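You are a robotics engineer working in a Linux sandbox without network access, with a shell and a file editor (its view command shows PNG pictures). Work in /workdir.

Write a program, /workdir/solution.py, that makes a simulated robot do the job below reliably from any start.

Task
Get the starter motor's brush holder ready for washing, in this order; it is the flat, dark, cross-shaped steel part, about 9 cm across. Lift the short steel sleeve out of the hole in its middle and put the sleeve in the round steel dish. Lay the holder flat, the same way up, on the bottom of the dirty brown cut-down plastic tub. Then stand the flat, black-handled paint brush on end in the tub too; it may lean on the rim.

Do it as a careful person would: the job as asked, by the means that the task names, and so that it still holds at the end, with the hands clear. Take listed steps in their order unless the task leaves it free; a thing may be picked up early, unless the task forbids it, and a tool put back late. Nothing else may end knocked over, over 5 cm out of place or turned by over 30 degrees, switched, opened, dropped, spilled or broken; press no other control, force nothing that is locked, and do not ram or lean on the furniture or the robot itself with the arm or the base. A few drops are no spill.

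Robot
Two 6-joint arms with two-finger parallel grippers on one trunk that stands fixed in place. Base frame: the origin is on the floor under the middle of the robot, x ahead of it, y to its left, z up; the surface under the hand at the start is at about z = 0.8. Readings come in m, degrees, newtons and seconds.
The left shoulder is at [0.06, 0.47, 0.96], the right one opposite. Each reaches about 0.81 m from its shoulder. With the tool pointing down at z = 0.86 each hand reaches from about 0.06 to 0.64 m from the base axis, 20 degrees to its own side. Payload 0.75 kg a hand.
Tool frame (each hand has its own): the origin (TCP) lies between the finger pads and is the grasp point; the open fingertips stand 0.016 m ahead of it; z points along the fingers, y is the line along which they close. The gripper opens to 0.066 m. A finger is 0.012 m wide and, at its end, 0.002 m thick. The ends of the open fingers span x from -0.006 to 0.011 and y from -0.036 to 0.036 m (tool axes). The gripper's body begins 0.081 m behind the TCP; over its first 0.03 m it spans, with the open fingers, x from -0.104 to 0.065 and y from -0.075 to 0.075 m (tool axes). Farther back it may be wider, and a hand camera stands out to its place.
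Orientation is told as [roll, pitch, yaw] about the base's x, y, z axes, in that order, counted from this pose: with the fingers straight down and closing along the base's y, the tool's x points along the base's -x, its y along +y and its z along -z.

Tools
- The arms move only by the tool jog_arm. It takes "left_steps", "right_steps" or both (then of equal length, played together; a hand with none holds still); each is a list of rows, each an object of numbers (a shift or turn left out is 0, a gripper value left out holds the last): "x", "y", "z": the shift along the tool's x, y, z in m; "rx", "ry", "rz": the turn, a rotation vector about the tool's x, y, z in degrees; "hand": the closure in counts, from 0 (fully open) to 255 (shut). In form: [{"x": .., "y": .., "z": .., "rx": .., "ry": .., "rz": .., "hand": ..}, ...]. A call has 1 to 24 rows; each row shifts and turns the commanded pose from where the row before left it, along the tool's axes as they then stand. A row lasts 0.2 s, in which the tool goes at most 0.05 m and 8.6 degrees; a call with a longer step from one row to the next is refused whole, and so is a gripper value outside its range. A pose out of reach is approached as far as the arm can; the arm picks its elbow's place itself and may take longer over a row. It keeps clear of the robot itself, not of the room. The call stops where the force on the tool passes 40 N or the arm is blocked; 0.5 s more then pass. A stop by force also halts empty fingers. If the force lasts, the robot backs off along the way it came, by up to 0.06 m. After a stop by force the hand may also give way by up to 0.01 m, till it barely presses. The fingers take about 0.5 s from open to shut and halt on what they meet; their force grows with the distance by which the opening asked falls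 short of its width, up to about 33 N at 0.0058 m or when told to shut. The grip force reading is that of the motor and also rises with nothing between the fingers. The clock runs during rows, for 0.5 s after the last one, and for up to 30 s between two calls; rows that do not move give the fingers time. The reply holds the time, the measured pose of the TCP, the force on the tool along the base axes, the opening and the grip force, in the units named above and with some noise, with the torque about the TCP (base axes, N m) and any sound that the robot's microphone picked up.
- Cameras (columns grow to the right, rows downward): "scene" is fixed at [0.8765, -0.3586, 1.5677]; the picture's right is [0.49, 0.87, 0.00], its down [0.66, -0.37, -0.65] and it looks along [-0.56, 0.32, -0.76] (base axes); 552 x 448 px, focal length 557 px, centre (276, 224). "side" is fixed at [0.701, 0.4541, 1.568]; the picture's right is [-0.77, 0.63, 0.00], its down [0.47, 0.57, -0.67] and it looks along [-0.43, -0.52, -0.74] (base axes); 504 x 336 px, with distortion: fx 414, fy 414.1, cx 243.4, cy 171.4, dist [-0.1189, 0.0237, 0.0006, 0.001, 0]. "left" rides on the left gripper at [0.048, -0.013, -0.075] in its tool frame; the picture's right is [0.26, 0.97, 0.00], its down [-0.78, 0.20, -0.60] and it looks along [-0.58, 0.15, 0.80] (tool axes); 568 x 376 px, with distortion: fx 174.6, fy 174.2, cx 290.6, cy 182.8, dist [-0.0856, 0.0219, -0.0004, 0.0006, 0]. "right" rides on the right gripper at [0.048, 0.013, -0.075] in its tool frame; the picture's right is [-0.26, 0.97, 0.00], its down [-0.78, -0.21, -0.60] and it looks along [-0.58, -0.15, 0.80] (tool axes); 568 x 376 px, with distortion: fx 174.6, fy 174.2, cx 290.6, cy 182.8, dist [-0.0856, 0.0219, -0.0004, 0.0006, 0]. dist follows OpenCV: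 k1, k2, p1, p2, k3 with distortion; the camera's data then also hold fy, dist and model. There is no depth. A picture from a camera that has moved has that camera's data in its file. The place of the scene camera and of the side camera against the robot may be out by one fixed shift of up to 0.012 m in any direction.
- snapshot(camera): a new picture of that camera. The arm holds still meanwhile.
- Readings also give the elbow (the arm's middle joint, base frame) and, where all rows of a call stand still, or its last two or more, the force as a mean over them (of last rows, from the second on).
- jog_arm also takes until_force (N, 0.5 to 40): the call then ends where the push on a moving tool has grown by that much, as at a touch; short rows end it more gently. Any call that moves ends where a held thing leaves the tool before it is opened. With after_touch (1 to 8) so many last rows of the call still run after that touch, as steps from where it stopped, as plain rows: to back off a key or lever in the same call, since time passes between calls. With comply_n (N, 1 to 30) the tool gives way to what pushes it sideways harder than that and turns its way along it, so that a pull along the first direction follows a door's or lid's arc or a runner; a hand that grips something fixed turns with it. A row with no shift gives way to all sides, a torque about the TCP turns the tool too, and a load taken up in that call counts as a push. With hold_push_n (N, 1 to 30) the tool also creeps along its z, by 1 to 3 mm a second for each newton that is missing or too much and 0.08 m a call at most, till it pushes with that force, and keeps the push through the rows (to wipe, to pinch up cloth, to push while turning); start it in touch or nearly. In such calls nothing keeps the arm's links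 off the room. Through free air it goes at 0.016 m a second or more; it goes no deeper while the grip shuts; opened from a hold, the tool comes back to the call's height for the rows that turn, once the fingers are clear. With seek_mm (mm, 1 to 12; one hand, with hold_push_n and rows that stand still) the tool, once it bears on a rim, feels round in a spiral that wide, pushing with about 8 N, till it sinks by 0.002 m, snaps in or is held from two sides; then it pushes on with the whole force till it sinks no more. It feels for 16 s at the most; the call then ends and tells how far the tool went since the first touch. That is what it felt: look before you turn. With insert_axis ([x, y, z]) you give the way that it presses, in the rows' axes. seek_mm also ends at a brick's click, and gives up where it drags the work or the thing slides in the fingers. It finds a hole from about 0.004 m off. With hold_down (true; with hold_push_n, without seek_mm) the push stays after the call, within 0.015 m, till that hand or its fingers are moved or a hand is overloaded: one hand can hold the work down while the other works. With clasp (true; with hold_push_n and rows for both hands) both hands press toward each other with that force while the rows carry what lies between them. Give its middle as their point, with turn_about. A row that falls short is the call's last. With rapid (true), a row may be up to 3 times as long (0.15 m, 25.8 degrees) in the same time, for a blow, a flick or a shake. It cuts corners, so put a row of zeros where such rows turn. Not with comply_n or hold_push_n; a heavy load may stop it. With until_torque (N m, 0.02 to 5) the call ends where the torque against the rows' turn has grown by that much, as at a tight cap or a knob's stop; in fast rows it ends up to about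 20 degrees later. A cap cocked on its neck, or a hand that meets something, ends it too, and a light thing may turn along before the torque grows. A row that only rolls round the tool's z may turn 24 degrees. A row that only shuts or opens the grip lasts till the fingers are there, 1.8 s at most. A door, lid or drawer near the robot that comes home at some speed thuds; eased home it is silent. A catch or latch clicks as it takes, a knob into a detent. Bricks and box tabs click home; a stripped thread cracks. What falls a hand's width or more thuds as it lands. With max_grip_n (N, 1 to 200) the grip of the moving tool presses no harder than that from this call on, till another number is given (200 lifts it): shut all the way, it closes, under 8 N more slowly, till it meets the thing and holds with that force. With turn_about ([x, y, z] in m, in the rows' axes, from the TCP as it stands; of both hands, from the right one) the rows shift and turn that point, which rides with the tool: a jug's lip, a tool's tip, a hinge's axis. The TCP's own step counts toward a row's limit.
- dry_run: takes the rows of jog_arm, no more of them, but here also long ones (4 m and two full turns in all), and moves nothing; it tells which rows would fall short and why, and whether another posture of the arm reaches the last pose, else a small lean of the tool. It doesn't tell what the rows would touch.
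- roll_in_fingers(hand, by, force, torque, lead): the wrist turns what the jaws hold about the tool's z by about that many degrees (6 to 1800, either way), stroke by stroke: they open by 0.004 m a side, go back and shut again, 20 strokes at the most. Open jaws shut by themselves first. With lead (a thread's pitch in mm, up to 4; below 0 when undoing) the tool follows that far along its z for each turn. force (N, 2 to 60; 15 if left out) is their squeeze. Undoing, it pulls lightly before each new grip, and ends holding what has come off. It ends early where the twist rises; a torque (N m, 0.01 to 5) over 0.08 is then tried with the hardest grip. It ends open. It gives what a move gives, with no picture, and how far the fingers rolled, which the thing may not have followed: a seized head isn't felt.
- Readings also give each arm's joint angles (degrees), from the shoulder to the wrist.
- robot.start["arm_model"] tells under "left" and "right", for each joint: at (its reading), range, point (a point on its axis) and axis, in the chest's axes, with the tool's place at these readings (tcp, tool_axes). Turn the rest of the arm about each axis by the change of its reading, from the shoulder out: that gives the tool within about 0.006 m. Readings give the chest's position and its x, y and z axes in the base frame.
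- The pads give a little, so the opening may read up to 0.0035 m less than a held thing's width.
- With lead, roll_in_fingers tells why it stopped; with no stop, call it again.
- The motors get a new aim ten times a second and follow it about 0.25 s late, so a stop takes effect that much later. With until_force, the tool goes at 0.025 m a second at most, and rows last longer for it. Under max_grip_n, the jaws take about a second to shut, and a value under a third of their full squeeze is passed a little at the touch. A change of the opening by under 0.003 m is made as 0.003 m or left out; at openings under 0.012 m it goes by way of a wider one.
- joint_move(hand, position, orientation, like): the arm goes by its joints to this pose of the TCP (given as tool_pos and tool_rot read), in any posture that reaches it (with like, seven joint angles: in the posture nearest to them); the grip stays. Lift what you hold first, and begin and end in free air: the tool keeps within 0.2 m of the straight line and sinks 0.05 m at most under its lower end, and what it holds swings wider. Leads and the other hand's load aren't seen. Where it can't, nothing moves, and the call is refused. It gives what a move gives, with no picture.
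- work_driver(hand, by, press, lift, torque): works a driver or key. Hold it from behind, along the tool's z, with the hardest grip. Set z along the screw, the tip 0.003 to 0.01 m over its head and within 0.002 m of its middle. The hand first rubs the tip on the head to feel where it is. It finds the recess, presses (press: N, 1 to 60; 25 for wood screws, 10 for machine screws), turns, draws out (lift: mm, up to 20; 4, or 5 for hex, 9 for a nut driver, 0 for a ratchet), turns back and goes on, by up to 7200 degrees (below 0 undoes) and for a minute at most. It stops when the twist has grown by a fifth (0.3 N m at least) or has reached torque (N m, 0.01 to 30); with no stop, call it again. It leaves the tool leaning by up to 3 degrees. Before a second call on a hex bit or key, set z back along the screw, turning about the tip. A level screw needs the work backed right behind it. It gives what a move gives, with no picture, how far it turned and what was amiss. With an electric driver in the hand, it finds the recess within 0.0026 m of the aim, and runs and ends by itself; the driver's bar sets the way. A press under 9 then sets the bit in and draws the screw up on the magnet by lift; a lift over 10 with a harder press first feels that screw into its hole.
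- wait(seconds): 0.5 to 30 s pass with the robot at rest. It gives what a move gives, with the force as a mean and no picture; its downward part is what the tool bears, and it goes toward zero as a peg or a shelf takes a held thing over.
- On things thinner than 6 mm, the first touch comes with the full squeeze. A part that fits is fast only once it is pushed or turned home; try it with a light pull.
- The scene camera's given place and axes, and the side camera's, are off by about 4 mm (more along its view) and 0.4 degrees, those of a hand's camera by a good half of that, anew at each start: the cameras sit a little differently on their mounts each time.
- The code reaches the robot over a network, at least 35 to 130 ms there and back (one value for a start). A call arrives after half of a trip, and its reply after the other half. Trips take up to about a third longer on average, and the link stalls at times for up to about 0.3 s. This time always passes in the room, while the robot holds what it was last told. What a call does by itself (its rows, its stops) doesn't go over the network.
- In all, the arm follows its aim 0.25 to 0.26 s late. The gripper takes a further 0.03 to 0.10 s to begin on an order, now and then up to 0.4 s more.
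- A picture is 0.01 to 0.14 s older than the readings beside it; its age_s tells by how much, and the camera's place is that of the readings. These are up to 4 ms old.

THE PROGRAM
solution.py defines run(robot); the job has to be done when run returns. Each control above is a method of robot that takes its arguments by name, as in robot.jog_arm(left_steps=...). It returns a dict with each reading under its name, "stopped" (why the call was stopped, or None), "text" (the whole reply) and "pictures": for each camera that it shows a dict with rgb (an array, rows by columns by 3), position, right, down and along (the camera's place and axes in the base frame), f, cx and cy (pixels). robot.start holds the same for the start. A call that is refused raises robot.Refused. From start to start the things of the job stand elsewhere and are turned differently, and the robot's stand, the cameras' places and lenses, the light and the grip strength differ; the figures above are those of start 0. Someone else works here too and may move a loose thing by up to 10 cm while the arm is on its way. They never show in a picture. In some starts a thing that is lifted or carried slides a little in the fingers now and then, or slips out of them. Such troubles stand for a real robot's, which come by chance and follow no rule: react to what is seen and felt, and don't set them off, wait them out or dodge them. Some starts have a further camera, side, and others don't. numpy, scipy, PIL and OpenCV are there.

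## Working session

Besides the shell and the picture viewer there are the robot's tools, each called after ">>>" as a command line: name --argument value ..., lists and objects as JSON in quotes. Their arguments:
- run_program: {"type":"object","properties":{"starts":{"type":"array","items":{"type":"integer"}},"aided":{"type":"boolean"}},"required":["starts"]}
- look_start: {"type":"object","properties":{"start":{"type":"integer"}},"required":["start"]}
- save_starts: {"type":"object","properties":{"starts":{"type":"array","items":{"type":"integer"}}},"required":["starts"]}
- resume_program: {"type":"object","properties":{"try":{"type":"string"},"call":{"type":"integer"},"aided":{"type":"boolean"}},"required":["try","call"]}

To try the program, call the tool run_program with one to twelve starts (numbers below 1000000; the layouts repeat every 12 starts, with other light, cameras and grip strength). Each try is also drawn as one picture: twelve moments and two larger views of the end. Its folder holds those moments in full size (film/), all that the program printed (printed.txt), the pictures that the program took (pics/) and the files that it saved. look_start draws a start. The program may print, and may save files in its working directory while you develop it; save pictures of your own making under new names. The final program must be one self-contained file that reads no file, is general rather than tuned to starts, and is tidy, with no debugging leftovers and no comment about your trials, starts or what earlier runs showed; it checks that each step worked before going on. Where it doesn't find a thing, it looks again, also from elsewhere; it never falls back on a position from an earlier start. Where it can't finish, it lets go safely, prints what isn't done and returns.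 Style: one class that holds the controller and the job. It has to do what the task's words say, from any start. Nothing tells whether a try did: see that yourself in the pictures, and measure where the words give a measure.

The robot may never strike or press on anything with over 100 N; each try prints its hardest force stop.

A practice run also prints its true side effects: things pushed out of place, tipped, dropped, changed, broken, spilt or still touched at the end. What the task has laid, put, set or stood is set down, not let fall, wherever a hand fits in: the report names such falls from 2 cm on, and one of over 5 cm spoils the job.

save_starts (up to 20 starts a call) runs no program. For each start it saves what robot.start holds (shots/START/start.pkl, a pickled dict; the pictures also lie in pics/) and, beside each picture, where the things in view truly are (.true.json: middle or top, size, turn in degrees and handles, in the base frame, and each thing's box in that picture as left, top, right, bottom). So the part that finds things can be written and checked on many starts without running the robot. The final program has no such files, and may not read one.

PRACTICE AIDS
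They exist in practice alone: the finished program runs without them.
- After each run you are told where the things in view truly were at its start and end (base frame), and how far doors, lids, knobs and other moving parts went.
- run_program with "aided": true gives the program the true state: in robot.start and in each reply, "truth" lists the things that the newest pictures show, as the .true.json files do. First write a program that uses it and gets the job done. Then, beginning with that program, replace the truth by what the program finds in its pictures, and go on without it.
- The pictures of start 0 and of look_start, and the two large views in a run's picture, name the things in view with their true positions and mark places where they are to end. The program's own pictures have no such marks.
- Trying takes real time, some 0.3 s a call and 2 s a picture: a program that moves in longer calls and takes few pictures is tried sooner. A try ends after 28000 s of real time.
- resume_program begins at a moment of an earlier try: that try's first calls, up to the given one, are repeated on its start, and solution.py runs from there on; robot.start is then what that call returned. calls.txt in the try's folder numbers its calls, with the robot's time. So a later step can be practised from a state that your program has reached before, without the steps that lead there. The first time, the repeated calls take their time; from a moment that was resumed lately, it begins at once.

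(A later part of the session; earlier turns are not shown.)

>>> run_program --starts '[160,161,162,163,164,165,166,167,168,169,170,171]'

```text
start 160: the program ran to its end; ended at 157 s after 79 calls; force stops 0; side effects: none; picture: runs/046_start160/film.png
truly, at the start (base frame, m): keeper sleeve middle [0.41, 0.0, 0.809], turned -90.0 degrees; dish top [0.383, 0.245, 0.814], turned 50.0 degrees; brush holder middle [0.41, 0.0, 0.806], turned -90.0 degrees; wash tub top [0.55, 0.02, 0.804], turned -90.0 degrees; paint brush middle [0.496, -0.145, 0.806], turned -24.0 degrees; cut-down tub middle [0.55, 0.02, 0.837], turned -90.0 degrees; steel parts dish middle [0.383, 0.245, 0.821], turned 50.0 degrees
truly, at the end (base frame, m): keeper sleeve middle [0.387, 0.242, 0.823], turned -57.0 degrees; dish top [0.383, 0.245, 0.814], turned 50.0 degrees; brush holder middle [0.566, 0.017, 0.81], turned -116.0 degrees; wash tub top [0.553, 0.018, 0.804], turned -90.0 degrees; paint brush middle [0.508, -0.004, 0.901], turned 28.0 degrees; cut-down tub middle [0.553, 0.018, 0.837], turned -90.0 degrees; steel parts dish middle [0.383, 0.245, 0.821], turned 50.0 degrees
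truly, parts that move: centre plate turns from 0 (shut) to 360 (open) degrees: 0 at the start, 0 to 0 on the way, 0 at the end; shift fork turns from 0 (shut) to 22 (open) degrees: -0 at the start, -0 to -0 on the way, -0 at the end; drive pinion slides from 0 (shut) to 15 (open) mm: -0 at the start, -0 to -0 on the way, -0 at the end; tester switch turns from -18 (shut) to 18 (open) degrees: -17.9 at the start, -17.9 to -17.9 on the way, -17.9 at the end; spring coil slides from 0 (shut) to 5 (open) mm: 0 at the start, 0 to 0 on the way, 0 at the end

start 161: the program ran to its end; ended at 165 s after 84 calls; force stops 0; side effects: none; picture: runs/046_start161/film.png
truly, at the start (base frame, m): keeper sleeve middle [0.36, -0.1, 0.809], turned -90.0 degrees; dish top [0.352, 0.123, 0.814], turned -78.0 degrees; brush holder middle [0.36, -0.1, 0.806], turned -90.0 degrees; wash tub top [0.5, -0.08, 0.804], turned -90.0 degrees; paint brush middle [0.441, -0.352, 0.806], turned 62.0 degrees; cut-down tub middle [0.5, -0.08, 0.837], turned -90.0 degrees; steel parts dish middle [0.352, 0.123, 0.821], turned -78.0 degrees
truly, at the end (base frame, m): keeper sleeve middle [0.351, 0.12, 0.823], turned -79.0 degrees; dish top [0.352, 0.123, 0.814], turned -78.0 degrees; brush holder middle [0.516, -0.075, 0.81], turned -65.0 degrees; wash tub top [0.503, -0.075, 0.804], turned -90.0 degrees; paint brush middle [0.453, -0.063, 0.9], turned -8.0 degrees; cut-down tub middle [0.503, -0.075, 0.837], turned -90.0 degrees; steel parts dish middle [0.352, 0.123, 0.821], turned -78.0 degrees; carbon brush middle [0.628, -0.358, 0.811], turned -80.0 degrees; scrap of emery cloth middle [0.612, -0.265, 0.806], its own corners [[0.596, -0.222, 0.805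], [0.592, -0.307, 0.807], [0.629, -0.308, 0.806], [0.632, -0.224, 0.807]], 94% lying open
truly, parts that move: centre plate turns from 0 (shut) to 360 (open) degrees: 0 at the start, 0 to 0 on the way, 0 at the end; shift fork turns from 0 (shut) to 22 (open) degrees: -0 at the start, -0 to -0 on the way, -0 at the end; drive pinion slides from 0 (shut) to 15 (open) mm: -0 at the start, -0 to -0 on the way, -0 at the end; spring coil slides from 0 (shut) to 5 (open) mm: 0 at the start, 0 to 0 on the way, 0 at the end

start 162: the program ran to its end; ended at 195 s after 97 calls; force stops 0; side effects: none; picture: runs/046_start162/film.png
truly, at the start (base frame, m): keeper sleeve middle [0.36, -0.05, 0.809], turned -90.0 degrees; dish top [0.34, 0.155, 0.814], turned 54.0 degrees; brush holder middle [0.36, -0.05, 0.806], turned -90.0 degrees; wash tub top [0.5, -0.03, 0.804], turned -90.0 degrees; paint brush middle [0.361, -0.272, 0.806], turned 32.0 degrees; cut-down tub middle [0.5, -0.03, 0.837], turned -90.0 degrees; steel parts dish middle [0.34, 0.155, 0.821], turned 54.0 degrees; scrap of emery cloth middle [0.612, -0.215, 0.806], its own corners [[0.596, -0.172, 0.805], [0.592, -0.257, 0.807], [0.629, -0.258, 0.806], [0.632, -0.174, 0.807]], 94% lying open
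truly, at the end (base frame, m): keeper sleeve middle [0.339, 0.154, 0.823], turned -81.0 degrees; dish top [0.34, 0.155, 0.814], turned 54.0 degrees; brush holder middle [0.512, -0.01, 0.81], turned -67.0 degrees; wash tub top [0.502, -0.02, 0.804], turned -91.0 degrees; paint brush middle [0.488, -0.068, 0.9], turned 76.0 degrees; cut-down tub middle [0.502, -0.02, 0.837], turned -91.0 degrees; steel parts dish middle [0.34, 0.155, 0.821], turned 54.0 degrees; tester switch middle [0.618, 0.482, 0.824], turned to -17.9 degrees (shut -18.0, open 18.0); carbon brush middle [0.628, -0.308, 0.811], turned -80.0 degrees; scrap of emery cloth middle [0.612, -0.215, 0.806], its own corners [[0.596, -0.172, 0.805], [0.592, -0.257, 0.807], [0.629, -0.258, 0.806], [0.632, -0.174, 0.807]], 94% lying open
truly, parts that move: centre plate turns from 0 (shut) to 360 (open) degrees: 0 at the start, 0 to 0 on the way, 0 at the end; shift fork turns from 0 (shut) to 22 (open) degrees: -0 at the start, -0 to -0 on the way, -0 at the end; drive pinion slides from 0 (shut) to 15 (open) mm: -0 at the start, -0 to -0 on the way, -0 at the end; spring coil slides from 0 (shut) to 5 (open) mm: 0 at the start, 0 to 0 on the way, 0 at the end; tester switch turns from -18 (shut) to 18 (open) degrees: -17.9 at the start, -17.9 to -17.9 on the way, -17.9 at the end; spray trigger turns from 0 (shut) to 16 (open) degrees: -0 at the start, -0 to -0 on the way, -0 at the end
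Setback: the brush has to be taken in another grasp.

start 163: the program ran to its end; ended at 158 s after 82 calls; force stops 0; side effects: none; picture: runs/046_start163/film.png
truly, at the start (base frame, m): keeper sleeve middle [0.36, -0.1, 0.809], turned -90.0 degrees; dish top [0.393, 0.114, 0.814], turned 24.0 degrees; brush holder middle [0.36, -0.1, 0.806], turned -90.0 degrees; wash tub top [0.5, -0.08, 0.804], turned -90.0 degrees; paint brush middle [0.372, -0.276, 0.806], turned -81.0 degrees; cut-down tub middle [0.5, -0.08, 0.837], turned -90.0 degrees; steel parts dish middle [0.393, 0.114, 0.821], turned 24.0 degrees; scrap of emery cloth middle [0.612, -0.265, 0.806], its own corners [[0.596, -0.222, 0.805], [0.592, -0.307, 0.807], [0.629, -0.308, 0.806], [0.632, -0.224, 0.807]], 94% lying open; carbon brush middle [0.64, -0.322, 0.811], turned 10.0 degrees; carbon brush middle [0.628, -0.358, 0.811], turned -80.0 degrees; starter armature middle [0.691, -0.16, 0.834], turned -131.0 degrees; solenoid plunger middle [0.671, -0.255, 0.813], turned -80.0 degrees; shift fork middle [0.717, -0.139, 0.868], turned to -0.0 degrees (shut 0.0, open 22.0); centre plate middle [0.707, -0.141, 0.839], turned to 0.0 degrees (shut 0.0, open 360.0)
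truly, at the end (base frame, m): keeper sleeve middle [0.394, 0.115, 0.823], turned -29.0 degrees; dish top [0.393, 0.114, 0.814], turned 24.0 degrees; brush holder middle [0.512, -0.061, 0.81], turned -77.0 degrees; wash tub top [0.503, -0.071, 0.804], turned -88.0 degrees; paint brush middle [0.48, -0.117, 0.9], turned 66.0 degrees; cut-down tub middle [0.503, -0.071, 0.837], turned -88.0 degrees; steel parts dish middle [0.393, 0.114, 0.821], turned 24.0 degrees; tester switch middle [0.618, 0.432, 0.824], turned to -17.9 degrees (shut -18.0, open 18.0); scrap of emery cloth middle [0.612, -0.265, 0.806], its own corners [[0.596, -0.222, 0.805], [0.592, -0.307, 0.807], [0.629, -0.308, 0.806], [0.632, -0.224, 0.807]], 94% lying open; carbon brush middle [0.64, -0.322, 0.811], turned 10.0 degrees
truly, parts that move: shift fork turns from 0 (shut) to 22 (open) degrees: -0 at the start, -0 to -0 on the way, -0 at the end; centre plate turns from 0 (shut) to 360 (open) degrees: 0 at the start, 0 to 0 on the way, 0 at the end; drive pinion slides from 0 (shut) to 15 (open) mm: -0 at the start, -0 to -0 on the way, -0 at the end; tester switch turns from -18 (shut) to 18 (open) degrees: -17.9 at the start, -17.9 to -17.9 on the way, -17.9 at the end; spring coil slides from 0 (shut) to 5 (open) mm: 0 at the start, 0 to 0 on the way, 0 at the end; spray trigger turns from 0 (shut) to 16 (open) degrees: -0 at the start, -0 to -0 on the way, -0 at the end
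Setback: the holder has been moved.

start 164: the program ran to its end; ended at 160 s after 82 calls; force stops 0; side effects: none; picture: runs/046_start164/film.png
truly, at the start (base frame, m): keeper sleeve middle [0.46, 0.0, 0.809], turned -90.0 degrees; dish top [0.525, 0.21, 0.814], turned -122.0 degrees; brush holder middle [0.46, 0.0, 0.806], turned -90.0 degrees; wash tub top [0.584, -0.056, 0.804], turned -9.0 degrees; paint brush middle [0.469, -0.268, 0.806], turned -174.0 degrees; cut-down tub middle [0.584, -0.056, 0.837], turned -9.0 degrees; steel parts dish middle [0.525, 0.21, 0.821], turned -122.0 degrees
truly, at the end (base frame, m): keeper sleeve middle [0.524, 0.208, 0.823], turned -57.0 degrees; dish top [0.525, 0.21, 0.814], turned -122.0 degrees; brush holder middle [0.595, -0.041, 0.81], turned -75.0 degrees; wash tub top [0.586, -0.052, 0.804], turned -20.0 degrees; paint brush middle [0.557, -0.095, 0.9], turned 64.0 degrees; cut-down tub middle [0.586, -0.052, 0.837], turned -20.0 degrees; steel parts dish middle [0.525, 0.21, 0.821], turned -122.0 degrees
truly, parts that move: centre plate turns from 0 (shut) to 360 (open) degrees: 0 at the start, 0 to 0 on the way, 0 at the end; shift fork turns from 0 (shut) to 22 (open) degrees: -0 at the start, -0 to -0 on the way, -0 at the end; drive pinion slides from 0 (shut) to 15 (open) mm: -0 at the start, -0 to -0 on the way, -0 at the end; spring coil slides from 0 (shut) to 5 (open) mm: 0 at the start, 0 to 0 on the way, 0 at the end

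start 165: the program ran to its end; ended at 156 s after 80 calls; force stops 0; side effects: none; picture: runs/046_start165/film.png
truly, at the start (base frame, m): keeper sleeve middle [0.41, -0.05, 0.809], turned -90.0 degrees; dish top [0.517, 0.22, 0.814], turned -38.0 degrees; brush holder middle [0.41, -0.05, 0.806], turned -90.0 degrees; paint brush middle [0.432, -0.306, 0.806], turned -42.0 degrees; cut-down tub middle [0.55, -0.03, 0.837], turned -90.0 degrees; steel parts dish middle [0.517, 0.22, 0.821], turned -38.0 degrees; scrap of emery cloth middle [0.662, -0.215, 0.806], its own corners [[0.646, -0.172, 0.805], [0.642, -0.257, 0.807], [0.679, -0.258, 0.806], [0.682, -0.174, 0.807]], 94% lying open; carbon brush middle [0.678, -0.308, 0.811], turned -80.0 degrees; carbon brush middle [0.69, -0.272, 0.811], turned 10.0 degrees; solenoid plunger middle [0.722, -0.205, 0.813], turned -80.0 degrees; starter armature middle [0.741, -0.11, 0.834], turned -131.0 degrees
truly, at the end (base frame, m): keeper sleeve middle [0.518, 0.217, 0.823], turned -60.0 degrees; dish top [0.517, 0.22, 0.814], turned -38.0 degrees; brush holder middle [0.56, -0.006, 0.81], turned -67.0 degrees; paint brush middle [0.536, -0.065, 0.9], turned 73.0 degrees; cut-down tub middle [0.552, -0.016, 0.837], turned -95.0 degrees; steel parts dish middle [0.517, 0.22, 0.821], turned -38.0 degrees
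truly, parts that move: centre plate turns from 0 (shut) to 360 (open) degrees: 0 at the start, 0 to 0 on the way, 0 at the end; shift fork turns from 0 (shut) to 22 (open) degrees: -0 at the start, -0 to -0 on the way, -0 at the end; drive pinion slides from 0 (shut) to 15 (open) mm: -0 at the start, -0 to -0 on the way, -0 at the end; tester switch turns from -18 (shut) to 18 (open) degrees: -17.9 at the start, -17.9 to -17.9 on the way, -17.9 at the end; growler switch turns from -18 (shut) to 18 (open) degrees: -17.9 at the start, -17.9 to -17.9 on the way, -17.9 at the end; spring coil slides from 0 (shut) to 5 (open) mm: 0 at the start, 0 to 0 on the way, 0 at the end

start 166: the program ran to its end; ended at 345 s after 145 calls; force stops 0; side effects: brush holder tipped; wash tub tipped; wash tub was pushed out of place; brush holder doesn't lie flat; picture: runs/046_start166/film.png
truly, at the start (base frame, m): keeper sleeve middle [0.41, -0.05, 0.809], turned -90.0 degrees; dish top [0.448, 0.187, 0.814], turned 129.0 degrees; brush holder middle [0.41, -0.05, 0.806], turned -90.0 degrees; wash tub top [0.518, -0.106, 0.804], turned 1.0 degrees; paint brush middle [0.418, -0.274, 0.806], turned 32.0 degrees; cut-down tub middle [0.518, -0.106, 0.837], turned 1.0 degrees; steel parts dish middle [0.448, 0.187, 0.821], turned 129.0 degrees
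truly, at the end (base frame, m): keeper sleeve middle [0.447, 0.186, 0.823], turned -60.0 degrees; dish top [0.448, 0.187, 0.814], turned 129.0 degrees; brush holder middle [0.424, -0.329, 0.825], turned 7.0 degrees; wash tub top [0.404, -0.368, 0.855], turned -28.0 degrees; paint brush middle [0.458, -0.256, 0.812], turned -118.0 degrees; cut-down tub middle [0.42, -0.339, 0.855], turned -28.0 degrees; steel parts dish middle [0.448, 0.187, 0.821], turned 129.0 degrees; tester switch middle [0.668, 0.482, 0.824], turned to -17.9 degrees (shut -18.0, open 18.0)
truly, parts that move: centre plate turns from 0 (shut) to 360 (open) degrees: 0 at the start, 0 to 0 on the way, 0 at the end; shift fork turns from 0 (shut) to 22 (open) degrees: -0 at the start, -0 to -0 on the way, -0 at the end; drive pinion slides from 0 (shut) to 15 (open) mm: -0 at the start, -0 to -0 on the way, -0 at the end; tester switch turns from -18 (shut) to 18 (open) degrees: -17.9 at the start, -17.9 to -17.9 on the way, -17.9 at the end; spring coil slides from 0 (shut) to 5 (open) mm: 0 at the start, 0 to 0 on the way, 0 at the end
Setback: the tub is not where it was.
Setback: the tub is not where it was.
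Setback: the tub is not where it was.
Setback: the tub is not where it was.
Setback: the tub is not where it was.
Setback: the tub is not where it was.
Setback: the tub is not where it was.
Setback: the tub is not where it was.
Not done: the brush is not in its place in the tub.

start 167: the program ran to its end; ended at 210 s after 107 calls; force stops 0; side effects: none; picture: runs/046_start167/film.png
truly, at the start (base frame, m): keeper sleeve middle [0.41, 0.0, 0.809], turned -90.0 degrees; dish top [0.345, 0.269, 0.814], turned 178.0 degrees; brush holder middle [0.41, 0.0, 0.806], turned -90.0 degrees; wash tub top [0.55, 0.02, 0.804], turned -90.0 degrees; paint brush middle [0.386, -0.168, 0.806], turned -56.0 degrees; cut-down tub middle [0.55, 0.02, 0.837], turned -90.0 degrees; steel parts dish middle [0.345, 0.269, 0.821], turned 178.0 degrees; scrap of emery cloth middle [0.662, -0.165, 0.806], its own corners [[0.646, -0.122, 0.805], [0.642, -0.207, 0.807], [0.679, -0.208, 0.806], [0.682, -0.124, 0.807]], 94% lying open
truly, at the end (base frame, m): keeper sleeve middle [0.345, 0.266, 0.823], turned -82.0 degrees; dish top [0.345, 0.269, 0.814], turned 178.0 degrees; brush holder middle [0.563, -0.001, 0.81], turned -137.0 degrees; wash tub top [0.553, 0.007, 0.804], turned -91.0 degrees; paint brush middle [0.502, 0.003, 0.901], turned 5.0 degrees; cut-down tub middle [0.553, 0.007, 0.837], turned -91.0 degrees; steel parts dish middle [0.345, 0.269, 0.821], turned 178.0 degrees
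truly, parts that move: centre plate turns from 0 (shut) to 360 (open) degrees: 0 at the start, 0 to 0 on the way, 0 at the end; shift fork turns from 0 (shut) to 22 (open) degrees: -0 at the start, -0 to -0 on the way, -0 at the end; drive pinion slides from 0 (shut) to 15 (open) mm: -0 at the start, -0 to -0 on the way, -0 at the end; tester switch turns from -18 (shut) to 18 (open) degrees: -17.9 at the start, -17.9 to -17.9 on the way, -17.9 at the end; spring coil slides from 0 (shut) to 5 (open) mm: 0 at the start, 0 to 0 on the way, 0 at the end
Setback: the left arm was stopped: stopped in row 9 (left hand): the held thing left the tool; the commanded pose is now the measured one.
Setback: the holder slipped out of the fingers.

start 168: the program ran to its end; ended at 207 s after 104 calls; force stops 0; side effects: none; picture: runs/046_start168/film.png
truly, at the start (base frame, m): keeper sleeve middle [0.41, -0.05, 0.809], turned -90.0 degrees; dish top [0.421, 0.183, 0.814], turned -64.0 degrees; brush holder middle [0.41, -0.05, 0.806], turned -90.0 degrees; paint brush middle [0.438, -0.294, 0.806], turned -6.0 degrees; cut-down tub middle [0.55, -0.03, 0.837], turned -90.0 degrees; steel parts dish middle [0.421, 0.183, 0.821], turned -64.0 degrees; scrap of emery cloth middle [0.662, -0.215, 0.806], its own corners [[0.646, -0.172, 0.805], [0.642, -0.257, 0.807], [0.679, -0.258, 0.806], [0.682, -0.174, 0.807]], 94% lying open
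truly, at the end (base frame, m): keeper sleeve middle [0.423, 0.181, 0.823], turned -60.0 degrees; dish top [0.421, 0.183, 0.814], turned -64.0 degrees; brush holder middle [0.559, -0.009, 0.81], turned -72.0 degrees; wash tub top [0.552, -0.022, 0.804], turned -93.0 degrees; paint brush middle [0.53, -0.069, 0.899], turned 72.0 degrees; cut-down tub middle [0.552, -0.022, 0.837], turned -93.0 degrees; steel parts dish middle [0.421, 0.183, 0.821], turned -64.0 degrees
truly, parts that move: centre plate turns from 0 (shut) to 360 (open) degrees: 0 at the start, 0 to 0 on the way, 0 at the end; shift fork turns from 0 (shut) to 22 (open) degrees: -0 at the start, -0 to -0 on the way, -0 at the end; drive pinion slides from 0 (shut) to 15 (open) mm: -0 at the start, -0 to -0 on the way, -0 at the end; tester switch turns from -18 (shut) to 18 (open) degrees: -17.9 at the start, -17.9 to -17.9 on the way, -17.9 at the end; spring coil slides from 0 (shut) to 5 (open) mm: 0 at the start, 0 to 0 on the way, 0 at the end; spray trigger turns from 0 (shut) to 16 (open) degrees: -0 at the start, -0 to -0 on the way, -0 at the end
Setback: the right arm was stopped: stopped in row 9 (right hand): the held thing left the tool; the commanded pose is now the measured one.
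Setback: the holder slipped out of the fingers.
Setback: the holder has been moved.

start 169: the program ran to its end; ended at 170 s after 82 calls; force stops 0; side effects: none; picture: runs/046_start169/film.png
truly, at the start (base frame, m): keeper sleeve middle [0.41, -0.1, 0.809], turned -90.0 degrees; dish top [0.46, 0.146, 0.814], turned -27.0 degrees; brush holder middle [0.41, -0.1, 0.806], turned -90.0 degrees; wash tub top [0.532, -0.088, 0.804], turned -91.0 degrees; paint brush middle [0.525, -0.328, 0.806], turned 136.0 degrees; cut-down tub middle [0.532, -0.088, 0.837], turned -91.0 degrees; steel parts dish middle [0.46, 0.146, 0.821], turned -27.0 degrees
truly, at the end (base frame, m): keeper sleeve middle [0.46, 0.144, 0.823], turned -79.0 degrees; dish top [0.46, 0.146, 0.814], turned -27.0 degrees; brush holder middle [0.548, -0.078, 0.81], turned -59.0 degrees; wash tub top [0.535, -0.083, 0.804], turned -85.0 degrees; paint brush middle [0.485, -0.073, 0.9], turned -11.0 degrees; cut-down tub middle [0.535, -0.083, 0.837], turned -85.0 degrees; steel parts dish middle [0.46, 0.146, 0.821], turned -27.0 degrees; tester switch middle [0.668, 0.432, 0.824], turned to -17.9 degrees (shut -18.0, open 18.0)
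truly, parts that move: centre plate turns from 0 (shut) to 360 (open) degrees: 0 at the start, 0 to 0 on the way, 0 at the end; shift fork turns from 0 (shut) to 22 (open) degrees: -0 at the start, -0 to -0 on the way, -0 at the end; drive pinion slides from 0 (shut) to 15 (open) mm: -0 at the start, -0 to -0 on the way, -0 at the end; tester switch turns from -18 (shut) to 18 (open) degrees: -17.9 at the start, -17.9 to -17.9 on the way, -17.9 at the end; spring coil slides from 0 (shut) to 5 (open) mm: 0 at the start, 0 to 0 on the way, 0 at the end

start 170: the program ran to its end; ended at 159 s after 84 calls; force stops 0; side effects: none; picture: runs/046_start170/film.png
truly, at the start (base frame, m): keeper sleeve middle [0.36, -0.1, 0.809], turned -90.0 degrees; dish top [0.332, 0.104, 0.814], turned -26.0 degrees; brush holder middle [0.36, -0.1, 0.806], turned -90.0 degrees; wash tub top [0.5, -0.08, 0.804], turned -90.0 degrees; paint brush middle [0.349, -0.359, 0.806], turned 153.0 degrees; cut-down tub middle [0.5, -0.08, 0.837], turned -90.0 degrees; steel parts dish middle [0.332, 0.104, 0.821], turned -26.0 degrees; scrap of emery cloth middle [0.612, -0.265, 0.806], its own corners [[0.596, -0.222, 0.805], [0.592, -0.307, 0.807], [0.629, -0.308, 0.806], [0.632, -0.224, 0.807]], 94% lying open; carbon brush middle [0.64, -0.322, 0.811], turned 10.0 degrees; carbon brush middle [0.628, -0.358, 0.811], turned -80.0 degrees; starter armature middle [0.691, -0.16, 0.834], turned -131.0 degrees; solenoid plunger middle [0.672, -0.255, 0.813], turned -80.0 degrees; shift fork middle [0.717, -0.138, 0.868], turned to -0.0 degrees (shut 0.0, open 22.0); centre plate middle [0.707, -0.141, 0.839], turned to 0.0 degrees (shut 0.0, open 360.0);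 taped carton middle [0.655, -0.037, 0.818], turned -89.0 degrees
truly, at the end (base frame, m): keeper sleeve middle [0.334, 0.103, 0.823], turned -31.0 degrees; dish top [0.332, 0.104, 0.814], turned -26.0 degrees; brush holder middle [0.518, -0.081, 0.81], turned -56.0 degrees; wash tub top [0.503, -0.079, 0.804], turned -90.0 degrees; paint brush middle [0.452, -0.068, 0.899], turned -14.0 degrees; cut-down tub middle [0.503, -0.079, 0.837], turned -90.0 degrees; steel parts dish middle [0.332, 0.104, 0.821], turned -26.0 degrees; tester switch middle [0.618, 0.432, 0.824], turned to -17.9 degrees (shut -18.0, open 18.0); carbon brush middle [0.628, -0.358, 0.811], turned -80.0 degrees; scrap of emery cloth middle [0.612, -0.265, 0.806], its own corners [[0.596, -0.222, 0.805], [0.592, -0.307, 0.807], [0.629, -0.308, 0.806], [0.632, -0.224, 0.807]], 94% lying open; carbon brush middle [0.64, -0.322, 0.811], turned 10.0 degrees
truly, parts that move: shift fork turns from 0 (shut) to 22 (open) degrees: -0 at the start, -0 to -0 on the way, -0 at the end; centre plate turns from 0 (shut) to 360 (open) degrees: 0 at the start, 0 to 0 on the way, 0 at the end; tester switch turns from -18 (shut) to 18 (open) degrees: -17.9 at the start, -17.9 to -17.9 on the way, -17.9 at the end; drive pinion slides from 0 (shut) to 15 (open) mm: -0 at the start, -0 to -0 on the way, -0 at the end; spring coil slides from 0 (shut) to 5 (open) mm: 0 at the start, 0 to 0 on the way, 0 at the end; spray trigger turns from 0 (shut) to 16 (open) degrees: -0 at the start, -0 to -0 on the way, -0 at the end
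Setback: the holder has been moved.

start 171: the program ran to its end; ended at 161 s after 80 calls; force stops 0; side effects: none; picture: runs/046_start171/film.png
truly, at the start (base frame, m): keeper sleeve middle [0.36, -0.05, 0.809], turned -90.0 degrees; dish top [0.436, 0.213, 0.814], turned 16.0 degrees; brush holder middle [0.36, -0.05, 0.806], turned -90.0 degrees; wash tub top [0.5, -0.03, 0.804], turned -90.0 degrees; paint brush middle [0.313, -0.278, 0.806], turned -156.0 degrees; cut-down tub middle [0.5, -0.03, 0.837], turned -90.0 degrees; steel parts dish middle [0.436, 0.213, 0.821], turned 16.0 degrees; scrap of emery cloth middle [0.612, -0.215, 0.806], its own corners [[0.596, -0.172, 0.805], [0.592, -0.257, 0.807], [0.629, -0.258, 0.806], [0.632, -0.174, 0.807]], 94% lying open
truly, at the end (base frame, m): keeper sleeve middle [0.434, 0.212, 0.823], turned -58.0 degrees; dish top [0.436, 0.213, 0.814], turned 16.0 degrees; brush holder middle [0.514, -0.025, 0.81], turned -65.0 degrees; wash tub top [0.503, -0.034, 0.804], turned -91.0 degrees; paint brush middle [0.496, -0.083, 0.901], turned 81.0 degrees; cut-down tub middle [0.503, -0.034, 0.837], turned -91.0 degrees; steel parts dish middle [0.436, 0.213, 0.821], turned 16.0 degrees; tester switch middle [0.618, 0.482, 0.824], turned to -17.9 degrees (shut -18.0, open 18.0); carbon brush middle [0.628, -0.308, 0.811], turned -80.0 degrees; scrap of emery cloth middle [0.612, -0.215, 0.806], its own corners [[0.596, -0.172, 0.805], [0.592, -0.257, 0.807], [0.629, -0.258, 0.806], [0.632, -0.174, 0.807]], 94% lying open; carbon brush middle [0.64, -0.272, 0.811], turned 10.0 degrees
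truly, parts that move: centre plate turns from 0 (shut) to 360 (open) degrees: 0 at the start, 0 to 0 on the way, 0 at the end; shift fork turns from 0 (shut) to 22 (open) degrees: -0 at the start, -0 to -0 on the way, -0 at the end; drive pinion slides from 0 (shut) to 15 (open) mm: -0 at the start, -0 to -0 on the way, -0 at the end; tester switch turns from -18 (shut) to 18 (open) degrees: -17.9 at the start, -17.9 to -17.9 on the way, -17.9 at the end; spring coil slides from 0 (shut) to 5 (open) mm: 0 at the start, 0 to 0 on the way, 0 at the end
```

```bash
cd /workdir; ls runs/046_start166; cat runs/046_start166/printed.txt; wc -l runs/046_start166/calls.txt; cmp solution.py /tmp/sol_v046.py && echo same; cat src/60_job.py
```

```text
calls.txt
film
film.png
pics
printed.txt
solution.py
Setback: the tub is not where it was.
Setback: the tub is not where it was.
Setback: the tub is not where it was.
Setback: the tub is not where it was.
Setback: the tub is not where it was.
Setback: the tub is not where it was.
Setback: the tub is not where it was.
Setback: the tub is not where it was.
Not done: the brush is not in its place in the tub.
145 runs/046_start166/calls.txt
same

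    # ---------------------------------------------------------------- handling

    def pick(self, name, prospects):
        """Close in on a thing, looking again at each stage, then grip it and lift it."""
        mark = self.mark(name)
        cost, arm, side, grasp = self.best_grasp(self.resting(mark), prospects)
        if cost > HOPELESS:
            raise Setback(f"neither hand can get at the {name}")
        self.places[mark] = self.resting(mark) @ turn("z", side)
        self.bring(arm, self.places[mark] @ grasp.stages[0], opening=grasp.opening)
        self.track(arm, mark)
        for stage, pace in zip(grasp.stages[1:], (0.012, 0.006)):
            self.straight(arm, self.places[mark] @ stage, pace)
            self.track(arm, mark)
        place = self.places[mark].copy()
        place[2, 3] = max(place[2, 3], TABLE - 0.007)       # a thing seen lower than this is seen wrongly
        self.straight(arm, place @ grasp.pose, 0.003, touching=True)
        self.fingers(arm, 0, max_grip_n=25)
        if abs(self.width(arm) - grasp.width) > 0.003:
            self.lost.add(mark)
            self.fingers(arm, min(self.width(arm) + 0.008, grasp.opening))
            raise Setback(f"the fingers missed the {name}")
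        self.places[name] = place
        self.load = SimpleNamespace(name=name, arm=arm, grasp=grasp, pose=np.linalg.inv(grasp.pose))
        self.carry(shift(z=0.03) @ place @ shift(x=0.03 * min(place[2, 0], 0)), 0.004, touching=True)
        if mark != name:
            self.check_left_behind(mark)
        self.rise(arm)

    def mark(self, name):
        """What is looked at to find a thing: until it is taken out, the sleeve goes with the holder."""
        return "holder" if name == "sleeve" and name not in self.places else name

    def check_left_behind(self, name):
        """It is a setback if a thing has come up with what was lifted out of it; both are then set back."""
        load, place = self.load, self.places[name]
        fits = self.find_near(self.look(load.arm.name), name, place, (0, 0.01, 0.02, 0.03))
        if fits and fits[0].quality > LIKELY and between(place, fits[0].pose)[2] > 0.012:
            self.carry(place, 0.003, touching=True)
            self.release(load.grasp.opening)
            del self.places[load.name]
            raise Setback(f"the {name} came up with the {load.name}")

    def check_load(self):
        """It is a setback if the fingers have closed farther than the held thing would let them."""
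        load = self.load
        if self.width(load.arm) < load.grasp.width - 0.004:
            self.load = None
            self.places[load.name] = level(self.hand(load.arm) @ load.pose)
            self.lost.add(load.name)
            raise Setback(f"the {load.name} slipped out of the fingers")

    def carry(self, pose, pace=None, **options):
        """Take the held thing to a pose: by a swing, or straight at a given pace."""
        arm, goal = self.load.arm, pose @ np.linalg.inv(self.load.pose)
        if pace:
            self.straight(arm, goal, pace, **options)
        else:
            self.bring(arm, goal)
        self.check_load()

    def height_over(self, pose):
        """How far the held thing is above a pose."""
        return (self.hand(self.load.arm) @ self.load.pose - pose)[2, 3]

    def touch_down(self, place, pose):
        """Lower the held thing to a pose on a place till it is borne; gives the place at the height that was felt."""
        for depth in (0.005, 0.01, 0.015):
            self.carry(shift(z=-depth) @ place @ pose, 0.003, touching=True)
            height = self.height_over(place @ pose)
            if height + depth > 0.003:
                break
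        return shift(z=height) @ place

    def release(self, opening):
        load, self.load = self.load, None
        self.places[load.name] = self.hand(load.arm) @ load.pose
        self.lost.add(load.name)
        self.fingers(load.arm, opening)

    def set_aside(self, prospects=()):
        """Set the held thing down on a free part of the bench, where it can be taken in a better grasp."""
        arm, grasp, name = self.load.arm, self.load.grasp, self.load.name
        stance, options = TIPPING if name == "upturned holder" else np.eye(4), []
        for crowding, spot in self.free_spots(name) or [(0, level(self.places[name]))]:
            poses = [spot @ shift(z=z) @ stance @ grasp.pose for z in (0, 0.06)]
            travel = np.abs(self.inverse(arm, poses[1]) - self.joints(arm)).max()
            detour = (travel / 100) ** 2 + 3 * apart(spot, self.places[name])
            options.append((crowding + self.strain(arm, poses) + detour, spot))
        options.sort(key=lambda option: option[0])
        wanted = [prospect for prospect in prospects if prospect[2] < 1]
        if wanted:
            options = [(cost + self.best_grasp(spot, wanted)[0], spot) for cost, spot in options[:80]]
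        spot = min(options, key=lambda option: option[0])[1]
        self.carry(spot @ shift(z=0.06) @ stance)
        self.carry(spot @ shift(z=-0.004) @ stance, 0.004, touching=True)
        self.release(grasp.opening)
        self.lost.discard(name)
        self.rise(arm)

    # ---------------------------------------------------------------- the sleeve

    @staticmethod
    def sleeve_grasps():
        """Across the sleeve, with the fingers in two of the holder's open channels."""
        return [SimpleNamespace(pose=shift(z=0.008) @ pointing(tilt, roll), sides=range(0, 360, 90),
                                stages=[shift(z=z) @ pointing(tilt, roll) for z in (0.09, 0.04, 0.024)],
                                opening=0.046, width=0.0297, bother=((tilt - 20) / 25) ** 2 + roll / 600)
                for tilt in (10, 20, 28, 36) for roll in (0, 180)]

    @staticmethod
    def sleeve_ways(grasp):
        """Straight down into the middle of the dish, with the hand on any side."""
        heights = (0.07, 0.028, DISH.floor - 0.002)
        return [(0, [turn("z", yaw) @ shift(z=z) for z in heights]) for yaw in range(0, 360, 20)]

    def place_sleeve(self, way):
        arm, grasp = self.load.arm, self.load.grasp
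        self.carry(self.places["dish"] @ way[0])
        self.track(arm, "dish")
        self.carry(self.places["dish"] @ way[1], 0.01)
        self.track(arm, "dish")
        dish = self.places["dish"]
        self.carry(dish @ way[2], 0.004, touching=True)
        self.release(grasp.opening)
        self.straight(arm, dish @ way[0] @ shift(z=0.01) @ grasp.pose, 0.01)

    # ---------------------------------------------------------------- the holder

    @staticmethod
    def holder_grasps():
        """Across the channel that lies ahead of the hand, with the finger tips down on the plate."""
        return [SimpleNamespace(pose=shift(0.028, 0, 0.002) @ pointing(tilt, roll), sides=range(0, 360, 90),
                                stages=[shift(0.028 - back * (roll > 0), 0, z) @ pointing(tilt, roll)
                                        for back, z in ((0.04, 0.095), (0.03, 0.05), (0.005, 0.024))],
                                opening=0.034, width=0.0166, bother=((tilt - 27) / 20) ** 2, tilt=tilt, roll=roll)
                for tilt in (20, 26, 30) for roll in (0, 180)]

    @staticmethod
    def holder_ways(grasp):
        """Down through the tub's mouth with the fingers in its middle; the camera has to be on top."""
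        if not grasp.roll or grasp.tilt < 25:
            return []
        stages = ((-0.03, 0.1), (-0.006, 0.08), (0, 0.035), (0.007, 0.014), (0.01, -0.002))
        return [(0, [turn("z", yaw) @ shift(x, 0, TUB.floor + z) for x, z in stages]) for yaw in range(-90, 91, 5)]

    def place_holder(self, way):
        arm, grasp = self.load.arm, self.load.grasp
        self.carry(self.places["tub"] @ way[0])
        self.track(arm, "tub")
        self.carry(self.places["tub"] @ way[1], 0.008)
        self.track(arm, "tub")
        tub = self.places["tub"]
        for pose, pace in zip(way[2:], (0.008, 0.005, 0.003)):
            self.carry(tub @ pose, pace, touching=pace < 0.008)
        self.release(0.024)
        self.straight(arm, tub @ way[-1] @ shift(z=0.03) @ grasp.pose, 0.005, touching=True)
        self.straight(arm, tub @ way[1] @ shift(z=0.02) @ grasp.pose, 0.01)
        self.straight(arm, tub @ way[0] @ shift(z=0.01) @ grasp.pose, 0.01)

    def turn_over(self):
        """Take the upturned holder by the end of one arm, from outside, and tip it back over the opposite one."""
        stages = [shift(-0.04, 0, z) @ pointing(33, 180) for z in (0.09, 0.045, 0.022)]
        grasp = SimpleNamespace(pose=shift(-0.032, 0, 0.003) @ pointing(33, 180), sides=range(0, 360, 90),
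                                stages=stages, opening=0.044, width=0.0166, bother=0)
        self.pick("upturned holder", [(arm, grasp, 0) for arm in self.arms.values()])
        self.set_aside()
        self.places["holder"] = level(self.places.pop("upturned holder"))
        raise Setback("the holder had to be turned over")

    @staticmethod
    def lies_flat(pose):
        return abs(pose[2, 3] - TUB.floor) < 0.012 and slope(pose) < 10

    # ---------------------------------------------------------------- the brush

    @staticmethod
    def brush_grasps():
        """Across the handle, close to the head."""
        return [SimpleNamespace(pose=shift(-0.04, 0, 0.006) @ pointing(tilt, roll), sides=[0],
                                stages=[shift(-0.04 + (ahead if roll else -ahead), 0, z) @ pointing(tilt, roll)
                                        for ahead, z in ((0.03, 0.13), (0.02, 0.06), (0, 0.026))],
                                opening=0.04, width=0.0132, bother=((tilt - 34) / 25) ** 2, tilt=tilt, roll=roll)
                for tilt, roll in [*product((-15, 8, 17, 26, 35), (0, 180)), (48, 0)]]

    def cramp(self, azimuth):
        """How ill the tub's side in this direction suits the brush's foot, which needs room between
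        the wall and the holder, and should come to rest against two of the holder's arms."""
        holder = turn("z", -azimuth) @ self.inside["holder"]
        corners = np.vstack([apply(holder @ turn("z", side), grid(HOLDER.outer, (-HOLDER.half, HOLDER.half), 0))
                             for side in range(0, 360, 90)])
        room = FOOT_LIMIT - corners[np.abs(corners[:, 1]) < BRUSH.width / 2 + 0.008, 0].max()
        return (max(0.02 - room, 0) / 0.005) ** 2 + ((bearing(holder[:2, 0]) % 90 - 45) / 33) ** 4

    def brush_ways(self, grasp):
        """Bristles down along the wall to the floor, then across to the holder, which keeps them from
        sliding, till the brush leans toward the rim. It must not touch the rim, or the tub would tip.
        The camera has to be on the bristles' side to see the tub."""
        if not grasp.roll or grasp.tilt < 15:
            return []
        dip = grasp.tilt - 43
        poses = [standing(*stage) for stage in ((0.022, 0.1, dip), (0.022, 0.03, dip), (0.046, 0.024, -5),
                                                (0.045, 0, -5), (0.016, 0, -5), (0.01, 0, 10))]

        def outside(out, aside, height, tilt):
            return shift(out, aside, height) @ turn("z", 180) @ pointing(tilt) @ np.linalg.inv(grasp.pose)

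        ways = [[outside(0.07, aside, 0.23, 42), *poses, outside(0.155, 0, 0.19, 60)] for aside in (-0.085, 0.085)]
        return [(self.cramp(azimuth), [turn("z", azimuth) @ pose for pose in way])
                for way in ways for azimuth in range(0, 360, 10) if self.cramp(azimuth) < HOPELESS]

    def tub_around(self, brush):
        """Look for the tub on whose floor the held brush stands; its last place holds if it is not seen there."""
        guess = self.places["tub"]
        guess = guess @ shift(z=between(guess, brush @ FOOT)[2] - TUB.floor)
        fits = self.find_near(self.look(self.load.arm.name), "tub", guess, (-0.006, -0.003, 0, 0.003, 0.006))
        return next((fit.pose for fit in fits if fit.quality > LIKELY
                     and abs(between(fit.pose, brush @ FOOT)[2] - TUB.floor) < 0.01), self.places["tub"])

    def lean_out(self, pose):
        """Tilt the brush about its foot till the grip is seen over the tub's rim. That tells its true
        lean, however it sits in the fingers: less could let it fall back, more would tip the tub."""
        arm, grip = self.load.arm, self.load.grasp.pose
        self.carry(pose, 0.003, touching=True)
        for _ in range(5):
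            brush = self.hand(arm) @ self.load.pose
            tub = self.places["tub"] = self.tub_around(brush)
            aside = between(brush, tub @ shift(z=TUB.height))[1]
            lack = GRIP_OUT - np.hypot(*between(tub, brush @ shift(y=aside) @ grip)[:2])
            if abs(lack) < 0.002 and abs(aside) < 0.005:
                return
            tilt = turn("y", np.clip(np.degrees(lack / apart(FOOT, grip)), -5, 5))
            pose = pose @ shift(y=np.clip(aside, -0.008, 0.008)) @ FOOT @ tilt @ np.linalg.inv(FOOT)
            self.carry(pose, 0.003, touching=True)

    def place_brush(self, way):
        arm, grasp = self.load.arm, self.load.grasp
        beside, over, inside, at_wall, by_wall, by_holder, leaning, clear = way
        self.carry(self.places["tub"] @ beside)
        self.track(arm, "tub")
        self.carry(self.places["tub"] @ over, 0.012)
        self.carry(self.places["tub"] @ inside, 0.008)
        self.track(arm, "tub")
        self.carry(self.places["tub"] @ at_wall, 0.003, touching=True)
        tub = self.touch_down(self.places["tub"], by_wall)
        for pose, height in ((by_wall, 0.004), (by_holder, 0.002), (by_holder, -0.002)):
            self.carry(tub @ shift(z=height) @ pose, 0.003, touching=True)
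        if self.height_over(tub @ by_holder) > 0.006:
            raise Setback("the brush came down on the holder")
        self.lean_out(tub @ shift(z=0.002) @ leaning)
        self.release(grasp.opening)
        self.straight(arm, self.hand(arm) @ shift(z=-0.06), 0.008)
        self.straight(arm, tub @ clear @ grasp.pose, 0.01)

    @staticmethod
    def stands_up(pose):
        return -pose[2, 0] > np.cos(np.radians(STEEPEST)) and pose[2, 3] > 0.46 * BRUSH.length

    # ---------------------------------------------------------------- the job

    def is_placed(self, step, arm=None):
        """Look whether a thing is in its place: with the hand that put it there, then from other sides."""
        name, cup = step.name, CUPS[step.goal]
        height, elevation, span = step.outlook
        point = apply(level(self.places[step.goal]), (0, 0, height))
        for view in chain([self.look(arm.name)] if arm else [], self.glances(point, elevation, span, 3)):
            if self.sight(view, step.goal):
                place = self.places[step.goal]
                self.hide_wall(view, place, cup)
                if self.accept(name, step.find(view, name, place, cup), LIKELY):
                    self.inside[name] = np.linalg.inv(place) @ self.places[name]
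                    if step.is_right(self.inside[name]):
                        return True
        return False

    def attempt(self, step):
        """One try at a step, from whatever state the tries before it have left."""
        if self.load:
            self.check_load()
        for arm in self.arms.values():
            self.rise(arm)
        self.locate(step.goal)
        prospects = self.prospects(step)
        if not self.load:
            if step.name in self.lost and step.name in self.places and self.is_placed(step):
                return
            self.locate(self.mark(step.name))
            if self.mark(step.name) in self.lost:       # the holder was found, but upside down
                self.turn_over()
            self.pick(step.name, prospects)
        arm, grasp = self.load.arm, self.load.grasp
        if not any(other is arm and np.allclose(choice.pose, grasp.pose) and onward < DETOUR
                   for other, choice, onward in prospects):
            self.set_aside(prospects)
            raise Setback(f"the {step.name} has to be taken in another grasp")
        step.place(self.best_way(arm, step, grasp)[1])
        if not self.is_placed(step, arm):
            raise Setback(f"the {step.name} was not seen in its place")

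    def achieve(self, action, *arguments):
        """Try something till it works, and tell if it did."""
        for _ in range(ATTEMPTS):
            try:
                action(*arguments)
                return True
            except Setback as setback:
                print(f"Setback: {setback}.")
        return False

    def withdraw(self):
        """Set down what is still held, and take both hands clear."""
        for arm in self.arms.values():
            self.rise(arm)
        if self.load:
            self.set_aside()
        for arm in self.arms.values():
            self.park(arm)

    def work(self):
        """Find the things, take the steps in their order, and tell what could not be done."""
        start = self.robot.start["pictures"]
        for arm in self.arms.values():
            self.calibrate(arm, start[arm.name])
        views = [self.make_view(camera, start[camera]) for camera in self.cameras]
        for name in ("dish", "tub", "holder", "brush"):
            self.survey(views, name)
        steps = [Step("sleeve", "dish", self.sleeve_grasps, self.sleeve_ways, self.place_sleeve,
                      (0.02, 70, 0.2), self.find_lying, lambda pose: True),
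                 Step("holder", "tub", self.holder_grasps, self.holder_ways, self.place_holder,
                      (0.04, 72, 0.17), self.find_lying, self.lies_flat),
                 Step("brush", "tub", self.brush_grasps, self.brush_ways, self.place_brush,
                      (0.1, 35, 0.26), self.find_standing, self.stands_up)]
        while steps and self.achieve(self.attempt, steps[0]):
            steps.pop(0)
        self.achieve(self.withdraw)
        for step in steps:
            print(f"Not done: the {step.name} is not in its place in the {step.goal}.")


def run(robot):
    WashJob(robot).work()
```

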